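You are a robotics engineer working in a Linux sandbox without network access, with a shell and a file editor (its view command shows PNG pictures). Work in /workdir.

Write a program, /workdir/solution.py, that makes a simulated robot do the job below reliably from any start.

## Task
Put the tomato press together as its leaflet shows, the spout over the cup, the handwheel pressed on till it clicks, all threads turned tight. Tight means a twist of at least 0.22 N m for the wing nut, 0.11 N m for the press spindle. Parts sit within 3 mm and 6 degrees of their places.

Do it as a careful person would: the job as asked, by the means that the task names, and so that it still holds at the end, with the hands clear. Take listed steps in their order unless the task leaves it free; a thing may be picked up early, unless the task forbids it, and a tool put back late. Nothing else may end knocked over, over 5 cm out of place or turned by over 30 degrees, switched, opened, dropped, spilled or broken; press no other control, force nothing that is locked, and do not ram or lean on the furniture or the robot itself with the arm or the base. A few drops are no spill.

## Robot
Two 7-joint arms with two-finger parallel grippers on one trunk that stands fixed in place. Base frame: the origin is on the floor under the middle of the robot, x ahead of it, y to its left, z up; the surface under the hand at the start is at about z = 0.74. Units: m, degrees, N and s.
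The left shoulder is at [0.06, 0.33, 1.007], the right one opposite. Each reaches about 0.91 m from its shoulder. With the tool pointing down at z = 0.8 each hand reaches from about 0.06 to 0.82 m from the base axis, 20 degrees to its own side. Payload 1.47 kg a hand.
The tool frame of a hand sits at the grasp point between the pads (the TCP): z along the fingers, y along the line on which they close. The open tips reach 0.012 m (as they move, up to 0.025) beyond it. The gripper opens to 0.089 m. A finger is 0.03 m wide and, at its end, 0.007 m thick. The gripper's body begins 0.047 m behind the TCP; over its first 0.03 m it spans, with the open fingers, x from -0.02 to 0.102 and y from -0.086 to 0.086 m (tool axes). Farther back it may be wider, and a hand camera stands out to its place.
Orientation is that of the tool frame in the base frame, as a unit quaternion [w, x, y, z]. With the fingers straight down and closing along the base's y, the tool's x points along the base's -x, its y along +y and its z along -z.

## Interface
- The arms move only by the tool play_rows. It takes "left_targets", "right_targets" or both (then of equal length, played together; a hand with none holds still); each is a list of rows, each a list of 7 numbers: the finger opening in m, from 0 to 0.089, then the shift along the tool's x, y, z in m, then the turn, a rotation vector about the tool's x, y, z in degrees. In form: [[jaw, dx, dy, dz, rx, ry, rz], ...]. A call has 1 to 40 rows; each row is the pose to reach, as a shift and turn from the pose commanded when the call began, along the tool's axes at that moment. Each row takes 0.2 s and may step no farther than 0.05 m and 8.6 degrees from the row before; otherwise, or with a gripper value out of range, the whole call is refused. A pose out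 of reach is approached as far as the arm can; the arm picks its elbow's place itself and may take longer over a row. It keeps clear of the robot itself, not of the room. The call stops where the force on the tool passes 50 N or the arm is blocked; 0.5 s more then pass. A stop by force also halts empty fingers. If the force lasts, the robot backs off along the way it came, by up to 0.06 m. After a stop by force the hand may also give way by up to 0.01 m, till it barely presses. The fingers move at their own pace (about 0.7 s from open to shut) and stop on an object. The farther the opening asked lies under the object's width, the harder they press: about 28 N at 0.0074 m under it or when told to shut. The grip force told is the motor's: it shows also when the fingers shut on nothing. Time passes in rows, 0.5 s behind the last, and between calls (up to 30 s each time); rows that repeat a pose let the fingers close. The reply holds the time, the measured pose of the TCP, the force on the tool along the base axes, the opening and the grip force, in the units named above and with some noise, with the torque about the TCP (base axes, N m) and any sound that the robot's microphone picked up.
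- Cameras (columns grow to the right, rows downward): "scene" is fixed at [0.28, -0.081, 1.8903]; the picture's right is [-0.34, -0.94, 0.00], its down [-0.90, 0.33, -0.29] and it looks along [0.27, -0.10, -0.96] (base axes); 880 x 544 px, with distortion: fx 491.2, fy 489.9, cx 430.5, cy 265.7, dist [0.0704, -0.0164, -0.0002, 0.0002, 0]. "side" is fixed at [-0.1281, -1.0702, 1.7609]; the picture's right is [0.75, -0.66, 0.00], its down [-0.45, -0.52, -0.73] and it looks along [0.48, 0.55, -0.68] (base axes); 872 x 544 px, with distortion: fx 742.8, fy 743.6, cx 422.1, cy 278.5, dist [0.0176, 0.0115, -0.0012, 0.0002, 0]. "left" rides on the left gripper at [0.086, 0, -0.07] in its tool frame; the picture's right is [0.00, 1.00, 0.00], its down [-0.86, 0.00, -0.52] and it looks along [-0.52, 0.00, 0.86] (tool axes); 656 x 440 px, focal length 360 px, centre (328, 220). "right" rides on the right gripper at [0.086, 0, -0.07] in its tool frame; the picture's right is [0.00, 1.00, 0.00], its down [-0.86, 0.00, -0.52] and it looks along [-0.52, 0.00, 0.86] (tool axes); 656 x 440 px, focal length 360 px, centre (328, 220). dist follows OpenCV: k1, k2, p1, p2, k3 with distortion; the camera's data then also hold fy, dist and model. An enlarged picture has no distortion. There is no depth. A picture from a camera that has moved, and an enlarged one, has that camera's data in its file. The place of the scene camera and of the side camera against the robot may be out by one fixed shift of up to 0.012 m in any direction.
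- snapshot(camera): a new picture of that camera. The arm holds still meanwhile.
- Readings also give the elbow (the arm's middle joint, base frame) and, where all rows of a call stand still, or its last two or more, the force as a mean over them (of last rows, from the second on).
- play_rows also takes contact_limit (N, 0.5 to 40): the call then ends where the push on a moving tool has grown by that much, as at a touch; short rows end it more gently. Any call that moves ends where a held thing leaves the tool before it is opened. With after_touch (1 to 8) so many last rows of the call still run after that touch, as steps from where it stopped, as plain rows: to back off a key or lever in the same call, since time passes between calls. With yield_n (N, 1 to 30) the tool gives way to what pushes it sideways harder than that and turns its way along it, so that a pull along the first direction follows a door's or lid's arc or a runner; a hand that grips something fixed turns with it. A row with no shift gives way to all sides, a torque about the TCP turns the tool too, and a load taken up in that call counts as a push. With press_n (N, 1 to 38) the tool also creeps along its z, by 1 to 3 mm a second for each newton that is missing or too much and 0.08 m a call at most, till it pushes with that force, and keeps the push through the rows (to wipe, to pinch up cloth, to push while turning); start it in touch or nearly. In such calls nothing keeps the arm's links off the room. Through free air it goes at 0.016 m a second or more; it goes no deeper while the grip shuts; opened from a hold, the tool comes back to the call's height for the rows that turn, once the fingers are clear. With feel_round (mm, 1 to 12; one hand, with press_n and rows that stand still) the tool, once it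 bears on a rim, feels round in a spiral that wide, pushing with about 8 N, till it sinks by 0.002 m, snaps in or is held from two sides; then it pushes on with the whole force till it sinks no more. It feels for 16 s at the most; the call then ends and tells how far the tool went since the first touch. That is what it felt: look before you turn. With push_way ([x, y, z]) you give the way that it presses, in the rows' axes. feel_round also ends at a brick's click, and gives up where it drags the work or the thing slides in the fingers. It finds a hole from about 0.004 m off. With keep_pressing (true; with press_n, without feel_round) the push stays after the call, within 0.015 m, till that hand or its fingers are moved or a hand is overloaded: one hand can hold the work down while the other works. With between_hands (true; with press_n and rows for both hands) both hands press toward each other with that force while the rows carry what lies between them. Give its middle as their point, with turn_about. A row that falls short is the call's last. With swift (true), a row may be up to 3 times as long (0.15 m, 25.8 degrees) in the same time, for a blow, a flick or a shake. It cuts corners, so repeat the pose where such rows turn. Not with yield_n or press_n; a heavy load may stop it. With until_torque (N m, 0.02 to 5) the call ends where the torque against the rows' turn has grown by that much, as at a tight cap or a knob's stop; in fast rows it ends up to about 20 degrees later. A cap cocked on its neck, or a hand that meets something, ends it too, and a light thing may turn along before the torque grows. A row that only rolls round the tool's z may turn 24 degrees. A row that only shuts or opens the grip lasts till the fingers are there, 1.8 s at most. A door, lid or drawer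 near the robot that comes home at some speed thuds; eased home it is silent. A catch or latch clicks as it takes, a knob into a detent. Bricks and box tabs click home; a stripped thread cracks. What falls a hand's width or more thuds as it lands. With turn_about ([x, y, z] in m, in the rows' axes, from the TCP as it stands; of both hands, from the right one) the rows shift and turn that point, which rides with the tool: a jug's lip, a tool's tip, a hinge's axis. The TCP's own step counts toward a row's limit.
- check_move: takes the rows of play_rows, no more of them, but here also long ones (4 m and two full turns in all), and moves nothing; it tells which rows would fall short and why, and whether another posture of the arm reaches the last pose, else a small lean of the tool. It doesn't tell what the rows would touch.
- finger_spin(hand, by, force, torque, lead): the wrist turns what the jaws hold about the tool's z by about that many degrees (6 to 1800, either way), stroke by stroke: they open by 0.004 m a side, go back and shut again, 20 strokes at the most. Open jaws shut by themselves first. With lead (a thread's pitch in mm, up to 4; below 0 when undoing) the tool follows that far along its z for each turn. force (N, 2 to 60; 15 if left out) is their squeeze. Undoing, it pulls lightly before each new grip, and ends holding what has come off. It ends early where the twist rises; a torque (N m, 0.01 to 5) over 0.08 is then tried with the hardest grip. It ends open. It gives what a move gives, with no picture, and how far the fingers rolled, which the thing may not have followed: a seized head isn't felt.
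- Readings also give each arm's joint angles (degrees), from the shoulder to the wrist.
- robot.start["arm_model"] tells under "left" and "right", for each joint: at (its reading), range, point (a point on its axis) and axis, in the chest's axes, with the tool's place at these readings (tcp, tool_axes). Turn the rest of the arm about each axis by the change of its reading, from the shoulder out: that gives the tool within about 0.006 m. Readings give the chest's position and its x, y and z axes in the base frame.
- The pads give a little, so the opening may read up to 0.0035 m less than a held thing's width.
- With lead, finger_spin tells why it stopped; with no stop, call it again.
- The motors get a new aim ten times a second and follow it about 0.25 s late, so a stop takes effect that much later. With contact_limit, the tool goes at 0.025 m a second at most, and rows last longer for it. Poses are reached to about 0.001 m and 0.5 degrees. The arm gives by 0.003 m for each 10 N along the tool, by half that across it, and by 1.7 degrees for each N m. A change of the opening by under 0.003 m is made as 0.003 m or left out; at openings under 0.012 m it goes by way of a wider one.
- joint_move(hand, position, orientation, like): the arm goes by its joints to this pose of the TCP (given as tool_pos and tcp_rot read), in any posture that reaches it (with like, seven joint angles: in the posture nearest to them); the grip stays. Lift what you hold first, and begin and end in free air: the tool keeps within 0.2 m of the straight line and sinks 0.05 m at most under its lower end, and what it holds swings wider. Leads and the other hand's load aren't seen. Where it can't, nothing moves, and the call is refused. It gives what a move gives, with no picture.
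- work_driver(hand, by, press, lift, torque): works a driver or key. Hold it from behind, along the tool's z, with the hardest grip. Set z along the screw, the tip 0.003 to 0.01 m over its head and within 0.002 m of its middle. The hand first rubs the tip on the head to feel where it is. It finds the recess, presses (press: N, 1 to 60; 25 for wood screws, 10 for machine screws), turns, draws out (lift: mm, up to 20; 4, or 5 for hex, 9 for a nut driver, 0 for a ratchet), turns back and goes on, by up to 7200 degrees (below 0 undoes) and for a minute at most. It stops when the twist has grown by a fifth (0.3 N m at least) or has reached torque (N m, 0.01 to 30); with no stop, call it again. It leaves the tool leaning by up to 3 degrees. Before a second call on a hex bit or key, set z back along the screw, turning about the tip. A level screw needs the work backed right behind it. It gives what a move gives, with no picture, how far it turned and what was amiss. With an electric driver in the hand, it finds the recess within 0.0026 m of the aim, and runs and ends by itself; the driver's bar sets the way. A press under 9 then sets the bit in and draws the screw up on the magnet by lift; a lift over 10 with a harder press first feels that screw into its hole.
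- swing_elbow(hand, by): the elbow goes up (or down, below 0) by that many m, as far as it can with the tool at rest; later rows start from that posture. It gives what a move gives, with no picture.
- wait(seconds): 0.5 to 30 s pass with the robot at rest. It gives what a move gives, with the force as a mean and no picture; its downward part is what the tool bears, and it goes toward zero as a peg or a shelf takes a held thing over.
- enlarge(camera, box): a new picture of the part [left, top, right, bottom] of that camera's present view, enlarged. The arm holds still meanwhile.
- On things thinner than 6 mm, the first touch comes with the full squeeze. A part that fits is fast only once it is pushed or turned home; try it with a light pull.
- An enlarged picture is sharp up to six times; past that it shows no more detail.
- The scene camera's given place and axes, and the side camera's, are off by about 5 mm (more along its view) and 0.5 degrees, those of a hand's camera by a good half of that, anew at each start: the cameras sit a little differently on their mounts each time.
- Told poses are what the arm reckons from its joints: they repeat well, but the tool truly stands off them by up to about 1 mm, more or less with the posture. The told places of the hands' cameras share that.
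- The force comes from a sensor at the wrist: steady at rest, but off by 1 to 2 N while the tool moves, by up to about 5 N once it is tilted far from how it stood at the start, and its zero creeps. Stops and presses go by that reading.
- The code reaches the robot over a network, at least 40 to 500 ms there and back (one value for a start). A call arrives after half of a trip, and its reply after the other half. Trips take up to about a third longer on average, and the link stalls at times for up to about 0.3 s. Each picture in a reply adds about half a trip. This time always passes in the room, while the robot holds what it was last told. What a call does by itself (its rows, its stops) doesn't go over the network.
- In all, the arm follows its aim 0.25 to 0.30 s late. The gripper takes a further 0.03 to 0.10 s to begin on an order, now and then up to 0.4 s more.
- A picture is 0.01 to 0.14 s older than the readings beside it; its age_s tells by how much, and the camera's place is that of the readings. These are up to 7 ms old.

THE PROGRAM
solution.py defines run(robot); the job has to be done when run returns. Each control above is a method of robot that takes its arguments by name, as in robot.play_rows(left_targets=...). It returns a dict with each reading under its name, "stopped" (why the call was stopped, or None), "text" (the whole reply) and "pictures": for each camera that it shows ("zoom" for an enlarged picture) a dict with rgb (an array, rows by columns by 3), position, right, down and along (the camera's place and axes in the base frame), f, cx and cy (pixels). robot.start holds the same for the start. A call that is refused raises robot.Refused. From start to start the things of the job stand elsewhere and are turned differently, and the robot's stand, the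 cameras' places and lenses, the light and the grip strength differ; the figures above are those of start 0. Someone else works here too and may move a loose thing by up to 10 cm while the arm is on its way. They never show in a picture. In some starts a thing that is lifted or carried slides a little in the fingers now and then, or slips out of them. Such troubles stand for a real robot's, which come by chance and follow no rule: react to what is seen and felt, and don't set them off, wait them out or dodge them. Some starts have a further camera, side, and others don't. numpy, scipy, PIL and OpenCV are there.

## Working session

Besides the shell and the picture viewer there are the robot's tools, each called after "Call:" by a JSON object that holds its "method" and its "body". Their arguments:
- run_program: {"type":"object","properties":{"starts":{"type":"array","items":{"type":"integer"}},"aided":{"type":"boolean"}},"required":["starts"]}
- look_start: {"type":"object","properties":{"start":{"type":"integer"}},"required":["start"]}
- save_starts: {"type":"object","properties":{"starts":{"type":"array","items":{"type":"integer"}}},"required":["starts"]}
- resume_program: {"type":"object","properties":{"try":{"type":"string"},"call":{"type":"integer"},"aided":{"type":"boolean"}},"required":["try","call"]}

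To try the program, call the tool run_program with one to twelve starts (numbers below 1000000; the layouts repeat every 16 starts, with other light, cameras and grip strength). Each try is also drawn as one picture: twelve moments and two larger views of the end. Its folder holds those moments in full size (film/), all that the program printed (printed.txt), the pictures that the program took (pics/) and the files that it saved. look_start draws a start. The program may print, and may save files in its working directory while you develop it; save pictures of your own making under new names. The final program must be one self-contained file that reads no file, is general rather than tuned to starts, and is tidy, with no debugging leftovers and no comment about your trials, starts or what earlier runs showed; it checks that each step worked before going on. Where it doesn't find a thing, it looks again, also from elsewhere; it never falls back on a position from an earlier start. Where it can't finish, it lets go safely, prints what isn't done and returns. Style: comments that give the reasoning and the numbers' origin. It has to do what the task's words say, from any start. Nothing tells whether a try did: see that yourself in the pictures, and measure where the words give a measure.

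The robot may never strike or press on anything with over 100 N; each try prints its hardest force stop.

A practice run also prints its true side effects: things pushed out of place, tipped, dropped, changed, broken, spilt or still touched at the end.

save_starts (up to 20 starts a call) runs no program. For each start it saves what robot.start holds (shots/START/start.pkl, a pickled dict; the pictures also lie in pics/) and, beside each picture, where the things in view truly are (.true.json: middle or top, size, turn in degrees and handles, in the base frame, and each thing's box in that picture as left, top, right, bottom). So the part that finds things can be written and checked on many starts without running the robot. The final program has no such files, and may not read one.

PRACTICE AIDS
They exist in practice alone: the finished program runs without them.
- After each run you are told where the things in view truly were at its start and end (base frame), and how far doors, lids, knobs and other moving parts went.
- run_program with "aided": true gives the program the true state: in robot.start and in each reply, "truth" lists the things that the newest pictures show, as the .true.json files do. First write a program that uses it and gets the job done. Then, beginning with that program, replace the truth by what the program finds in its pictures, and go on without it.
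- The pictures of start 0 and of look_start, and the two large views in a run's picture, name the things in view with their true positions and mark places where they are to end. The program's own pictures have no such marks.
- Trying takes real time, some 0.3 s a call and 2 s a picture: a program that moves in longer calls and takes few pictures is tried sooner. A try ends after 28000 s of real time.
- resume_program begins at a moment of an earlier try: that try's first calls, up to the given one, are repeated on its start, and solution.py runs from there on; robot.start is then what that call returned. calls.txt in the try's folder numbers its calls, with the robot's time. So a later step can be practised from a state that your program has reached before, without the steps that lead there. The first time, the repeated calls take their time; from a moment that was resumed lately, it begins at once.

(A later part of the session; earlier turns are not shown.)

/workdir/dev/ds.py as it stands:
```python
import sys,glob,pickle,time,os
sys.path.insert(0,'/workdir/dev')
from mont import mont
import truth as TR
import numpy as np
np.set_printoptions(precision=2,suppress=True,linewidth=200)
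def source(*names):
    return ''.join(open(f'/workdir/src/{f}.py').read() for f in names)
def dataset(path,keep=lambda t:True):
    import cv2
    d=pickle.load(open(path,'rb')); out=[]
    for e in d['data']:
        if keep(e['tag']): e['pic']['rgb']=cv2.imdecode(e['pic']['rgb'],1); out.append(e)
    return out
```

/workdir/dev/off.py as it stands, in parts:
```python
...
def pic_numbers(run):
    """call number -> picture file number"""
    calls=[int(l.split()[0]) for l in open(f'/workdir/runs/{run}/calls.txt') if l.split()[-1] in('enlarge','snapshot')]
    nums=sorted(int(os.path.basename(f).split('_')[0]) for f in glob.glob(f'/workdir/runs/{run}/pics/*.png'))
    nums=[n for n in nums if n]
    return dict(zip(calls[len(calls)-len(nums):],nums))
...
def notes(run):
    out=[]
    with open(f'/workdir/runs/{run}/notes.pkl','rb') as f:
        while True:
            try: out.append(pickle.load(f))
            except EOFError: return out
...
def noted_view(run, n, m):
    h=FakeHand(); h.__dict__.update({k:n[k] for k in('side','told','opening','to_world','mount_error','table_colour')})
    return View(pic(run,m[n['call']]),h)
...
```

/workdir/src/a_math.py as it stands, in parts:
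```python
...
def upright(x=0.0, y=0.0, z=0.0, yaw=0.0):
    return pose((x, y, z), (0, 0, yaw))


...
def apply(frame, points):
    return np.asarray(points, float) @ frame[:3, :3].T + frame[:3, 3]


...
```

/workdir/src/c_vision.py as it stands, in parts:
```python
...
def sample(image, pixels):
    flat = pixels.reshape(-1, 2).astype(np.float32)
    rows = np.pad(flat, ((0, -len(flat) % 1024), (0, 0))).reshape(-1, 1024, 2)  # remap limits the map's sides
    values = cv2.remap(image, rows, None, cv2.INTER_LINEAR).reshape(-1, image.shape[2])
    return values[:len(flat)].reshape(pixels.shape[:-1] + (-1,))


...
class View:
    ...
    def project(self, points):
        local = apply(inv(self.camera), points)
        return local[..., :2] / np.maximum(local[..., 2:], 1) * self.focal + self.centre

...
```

View /workdir/pics/m1.png

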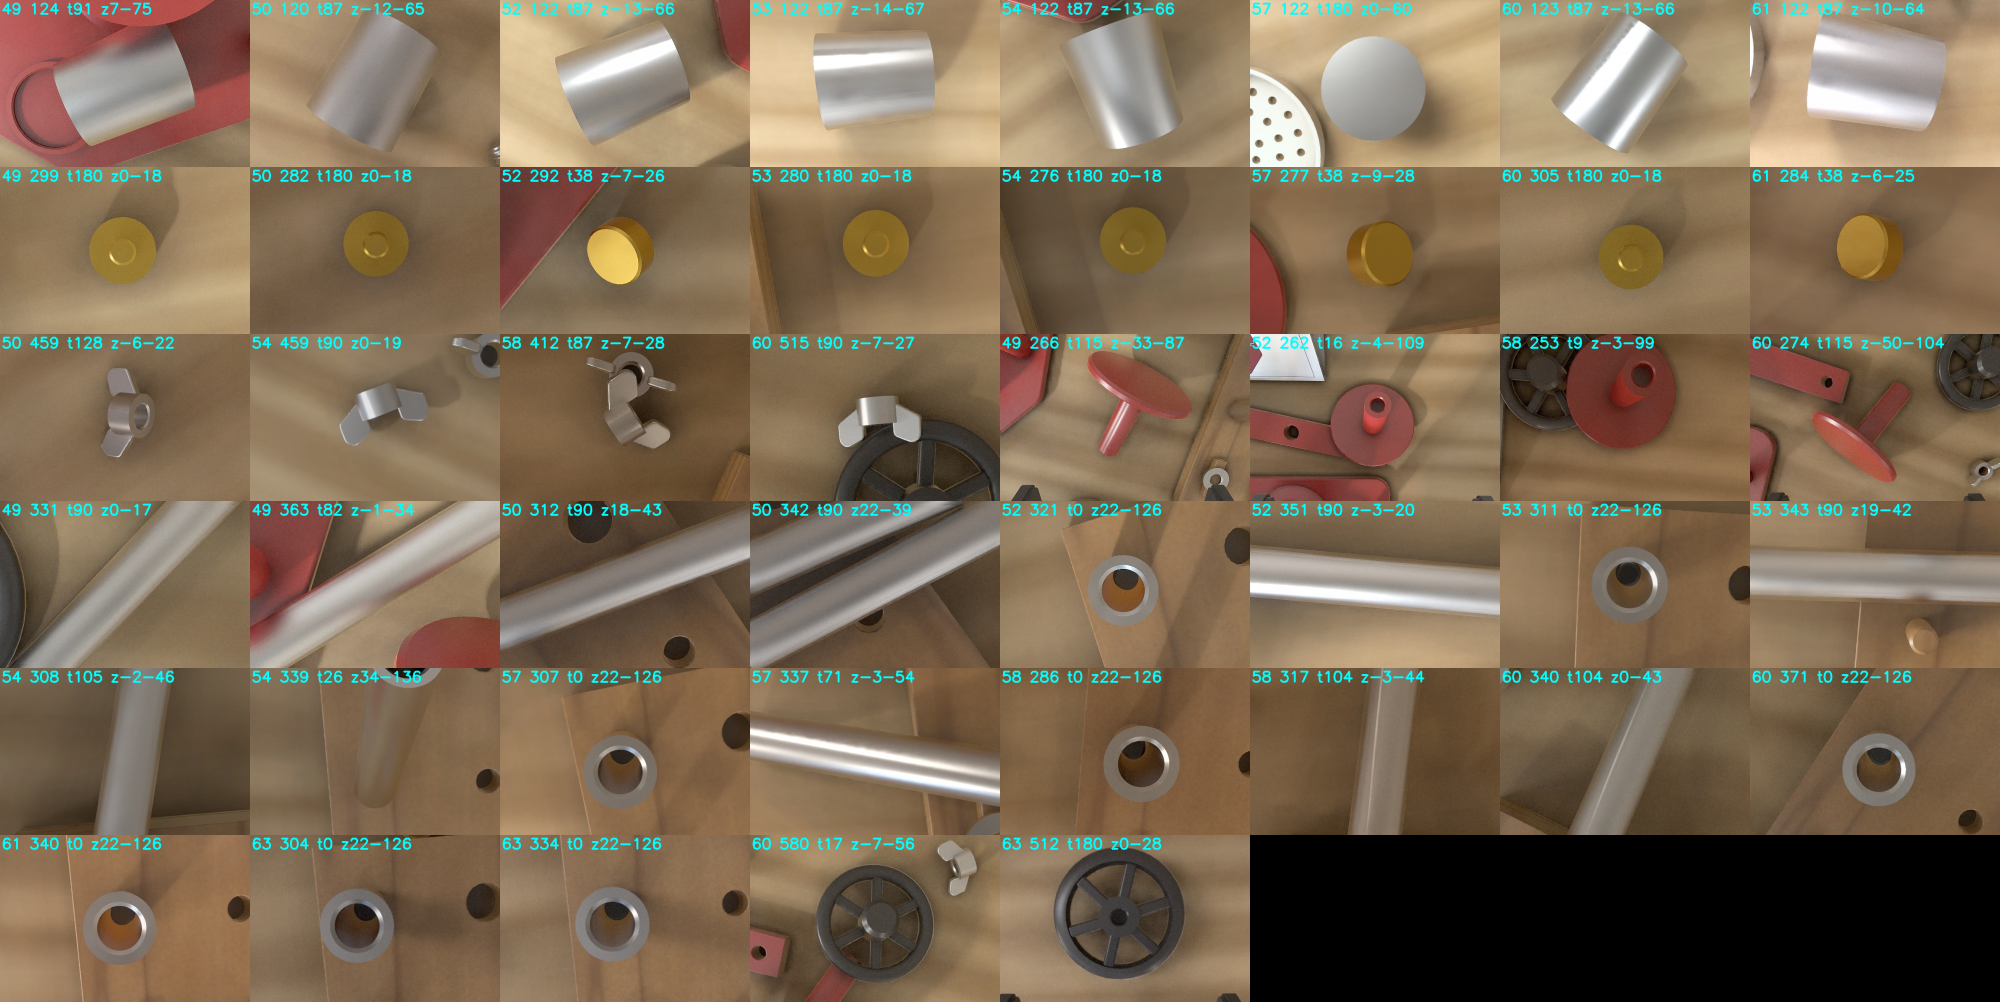

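View /workdir/pics/m.png

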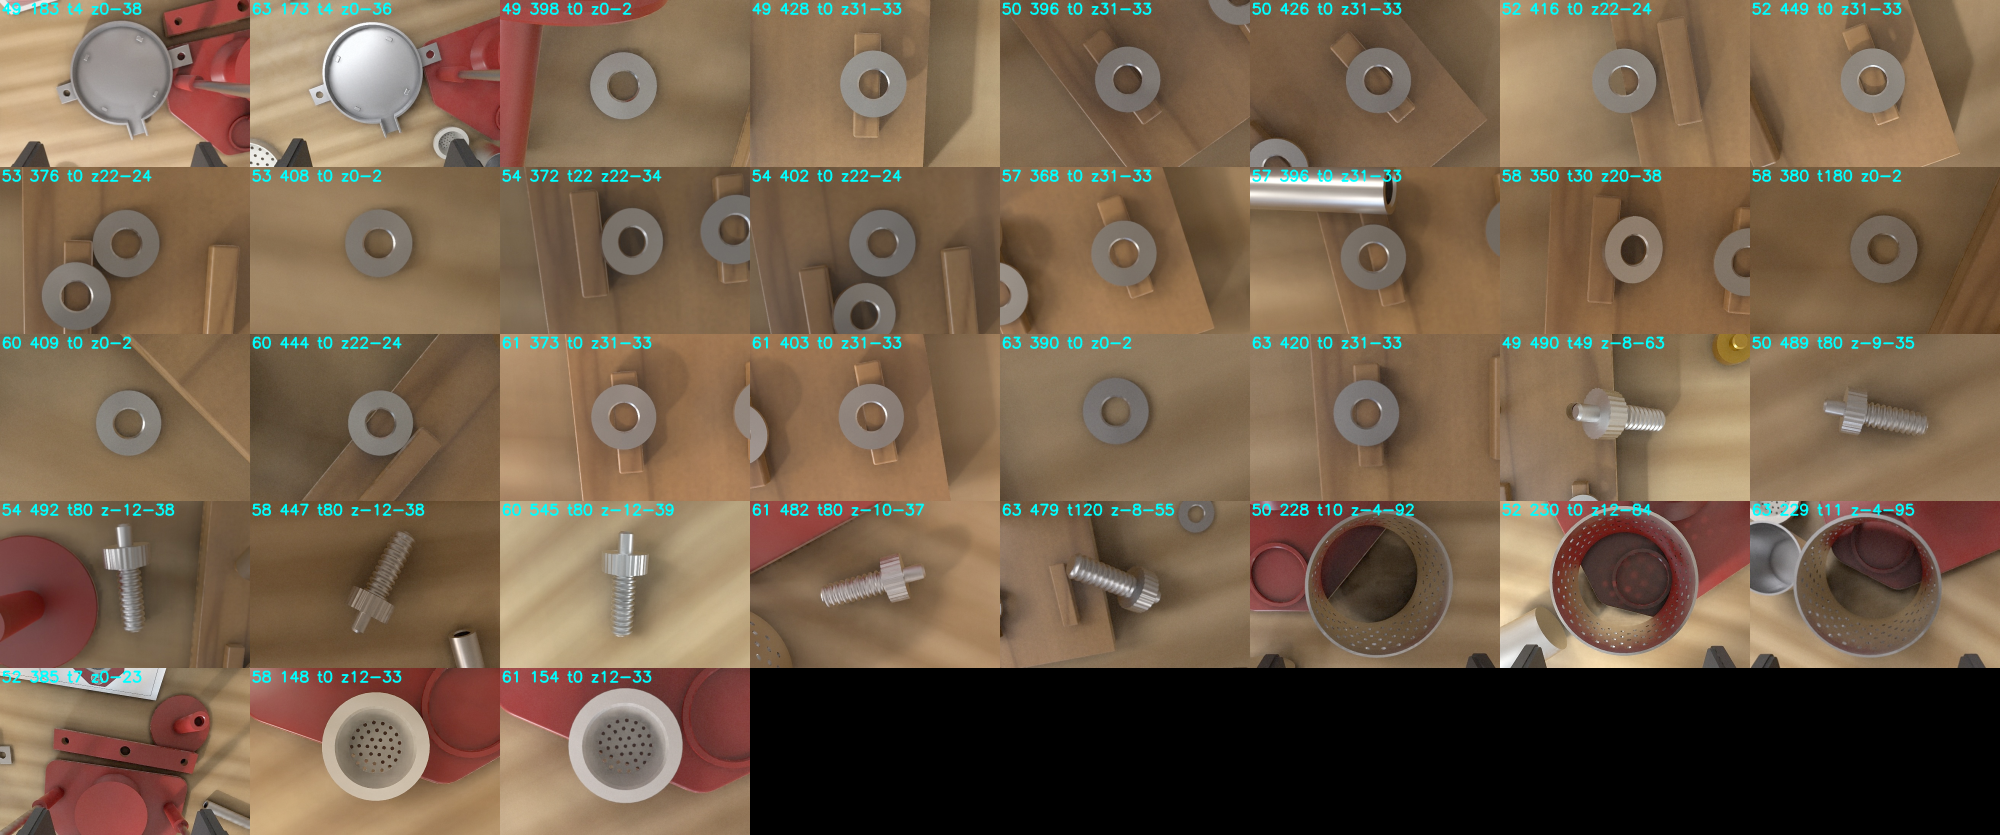

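```bash
cd /workdir; cat > dev/q.py <<'EOF'
from off import *
def landed(run, call):
    N=notes(run); m=pic_numbers(run); out=[]
    for i,n in enumerate(N):
        if n['tag']=='landed' and call<=n['call']<=call+6: out.append((noted_view(run,N[i-1],m),n))
    return out
def rect(v,F,half,px=16):
    g=np.stack(np.meshgrid(np.arange(-half,half,1/px),np.arange(half,-half,-1/px),[0]),-1)[:,:,0]
    im=sample(v.rgb[...,::-1].copy(),v.project(apply(F,g))); im=(255*(im/255.)**.7).astype(np.uint8).copy()
    for k in range(-int(half)//5*5,int(half),5):
        for j in range(-int(half)//5*5,int(half),5): cv2.circle(im,(int((k+half)*px),int((half-j)*px)),2 if k and j else 4,(0,255,0),-1)
    return im
ims=[]
for run,call,z,half in (('024_start60',515,12,25),('024_start54',459,11,25),('024_start50',282,17.5,25),('024_start57',122,60,50),('024_start63',512,28,50),('024_start52',122,27,50)):
    v,n=landed(run,call)[0]; c=n['centre']; print(c,n['truth'])
    ims.append(rect(v,upright(c[0],c[1],z,n['truth']['yaw']),half,300/half))
cv2.imwrite('/workdir/pics/m.png',np.vstack([np.hstack(ims[:3]),np.hstack(ims[3:])]))
EOF
python3 dev/q.py; grep -h -A1 ' seen ' runs/025_*/log.txt | awk '/seen/{k=$3} /share/{a[k]=a[k]" "$3} END{for(k in a)print k,a[k]}' | while read k r; do echo $k $(echo $r | tr ' ' '\n' | sort -n | head -8); done
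```

```text
[ 228.03 -264.19   10.37] {'name': 'wing nut', 'centre': [0.897, -0.151, 0.75], 'size': [0.042, 0.019, 0.022], 'yaw': 107.0, 'tilt': 90, 'foot_top_z': [0.733, 0.767]}
[-253.19 -187.8     7.81] {'name': 'wing nut', 'centre': [0.417, -0.172, 0.75], 'size': [0.042, 0.019, 0.022], 'yaw': -45.0, 'tilt': 90, 'foot_top_z': [0.74, 0.759]}
[-178.82 -241.53    7.53] {'name': 'thrust pad', 'centre': [0.441, -0.477, 0.749], 'size': [0.026, 0.026, 0.018], 'yaw': -104.0, 'tilt': 180, 'foot_top_z': [0.74, 0.758]}
[-172.34  249.26   29.71] {'name': 'juice cup', 'centre': [0.497, 0.164, 0.77], 'size': [0.056, 0.055, 0.06], 'yaw': 80.0, 'tilt': 180, 'foot_top_z': [0.74, 0.8]}
[ 162.53 -289.2    14.02] {'name': 'handwheel', 'centre': [0.832, -0.374, 0.754], 'size': [0.09, 0.09, 0.028], 'yaw': -136.0, 'tilt': 180, 'foot_top_z': [0.74, 0.768]}
[-182.84   86.5    26.78] {'name': 'juice cup', 'centre': [0.438, -0.148, 0.767], 'size': [0.056, 0.055, 0.06], 'yaw': 47.0, 'tilt': 87, 'foot_top_z': [0.727, 0.806]}
pan 0.63 0.64 0.67 0.76 0.78 0.81 0.88 0.89
sieve 0.84 0.87 0.88 0.89 0.89 0.89 0.90 0.91
spindle 0.53 0.54 0.55 0.57 0.57 0.59 0.59 0.59
basket 0.70 0.85 0.87 0.87 0.92 0.92 0.94 0.95
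washer 0.94 0.95 0.95 0.95 0.96 0.97 0.97 0.97
pad 0.66 0.68 0.69 0.71 0.71 0.71 0.73 0.79
handwheel 0.83 0.84 0.84 0.84 0.85 0.85 0.87 0.87
plate 0.60 0.78 0.84 0.86 0.88 0.88 0.89 0.93
wing 0.83 0.86 0.89 0.90 0.90 0.92 0.92 0.92
tube 0.82 0.85 0.88 0.88 0.90 0.90 0.91 0.91
cup 0.82 0.92 0.92 0.93 0.93 0.93 0.94 0.95
crossbeam 0.59 0.65 0.68 0.73 0.78 0.85 0.85 0.86
tray 0.42 0.55 0.76 0.78 0.80 0.83 0.84 0.85
```

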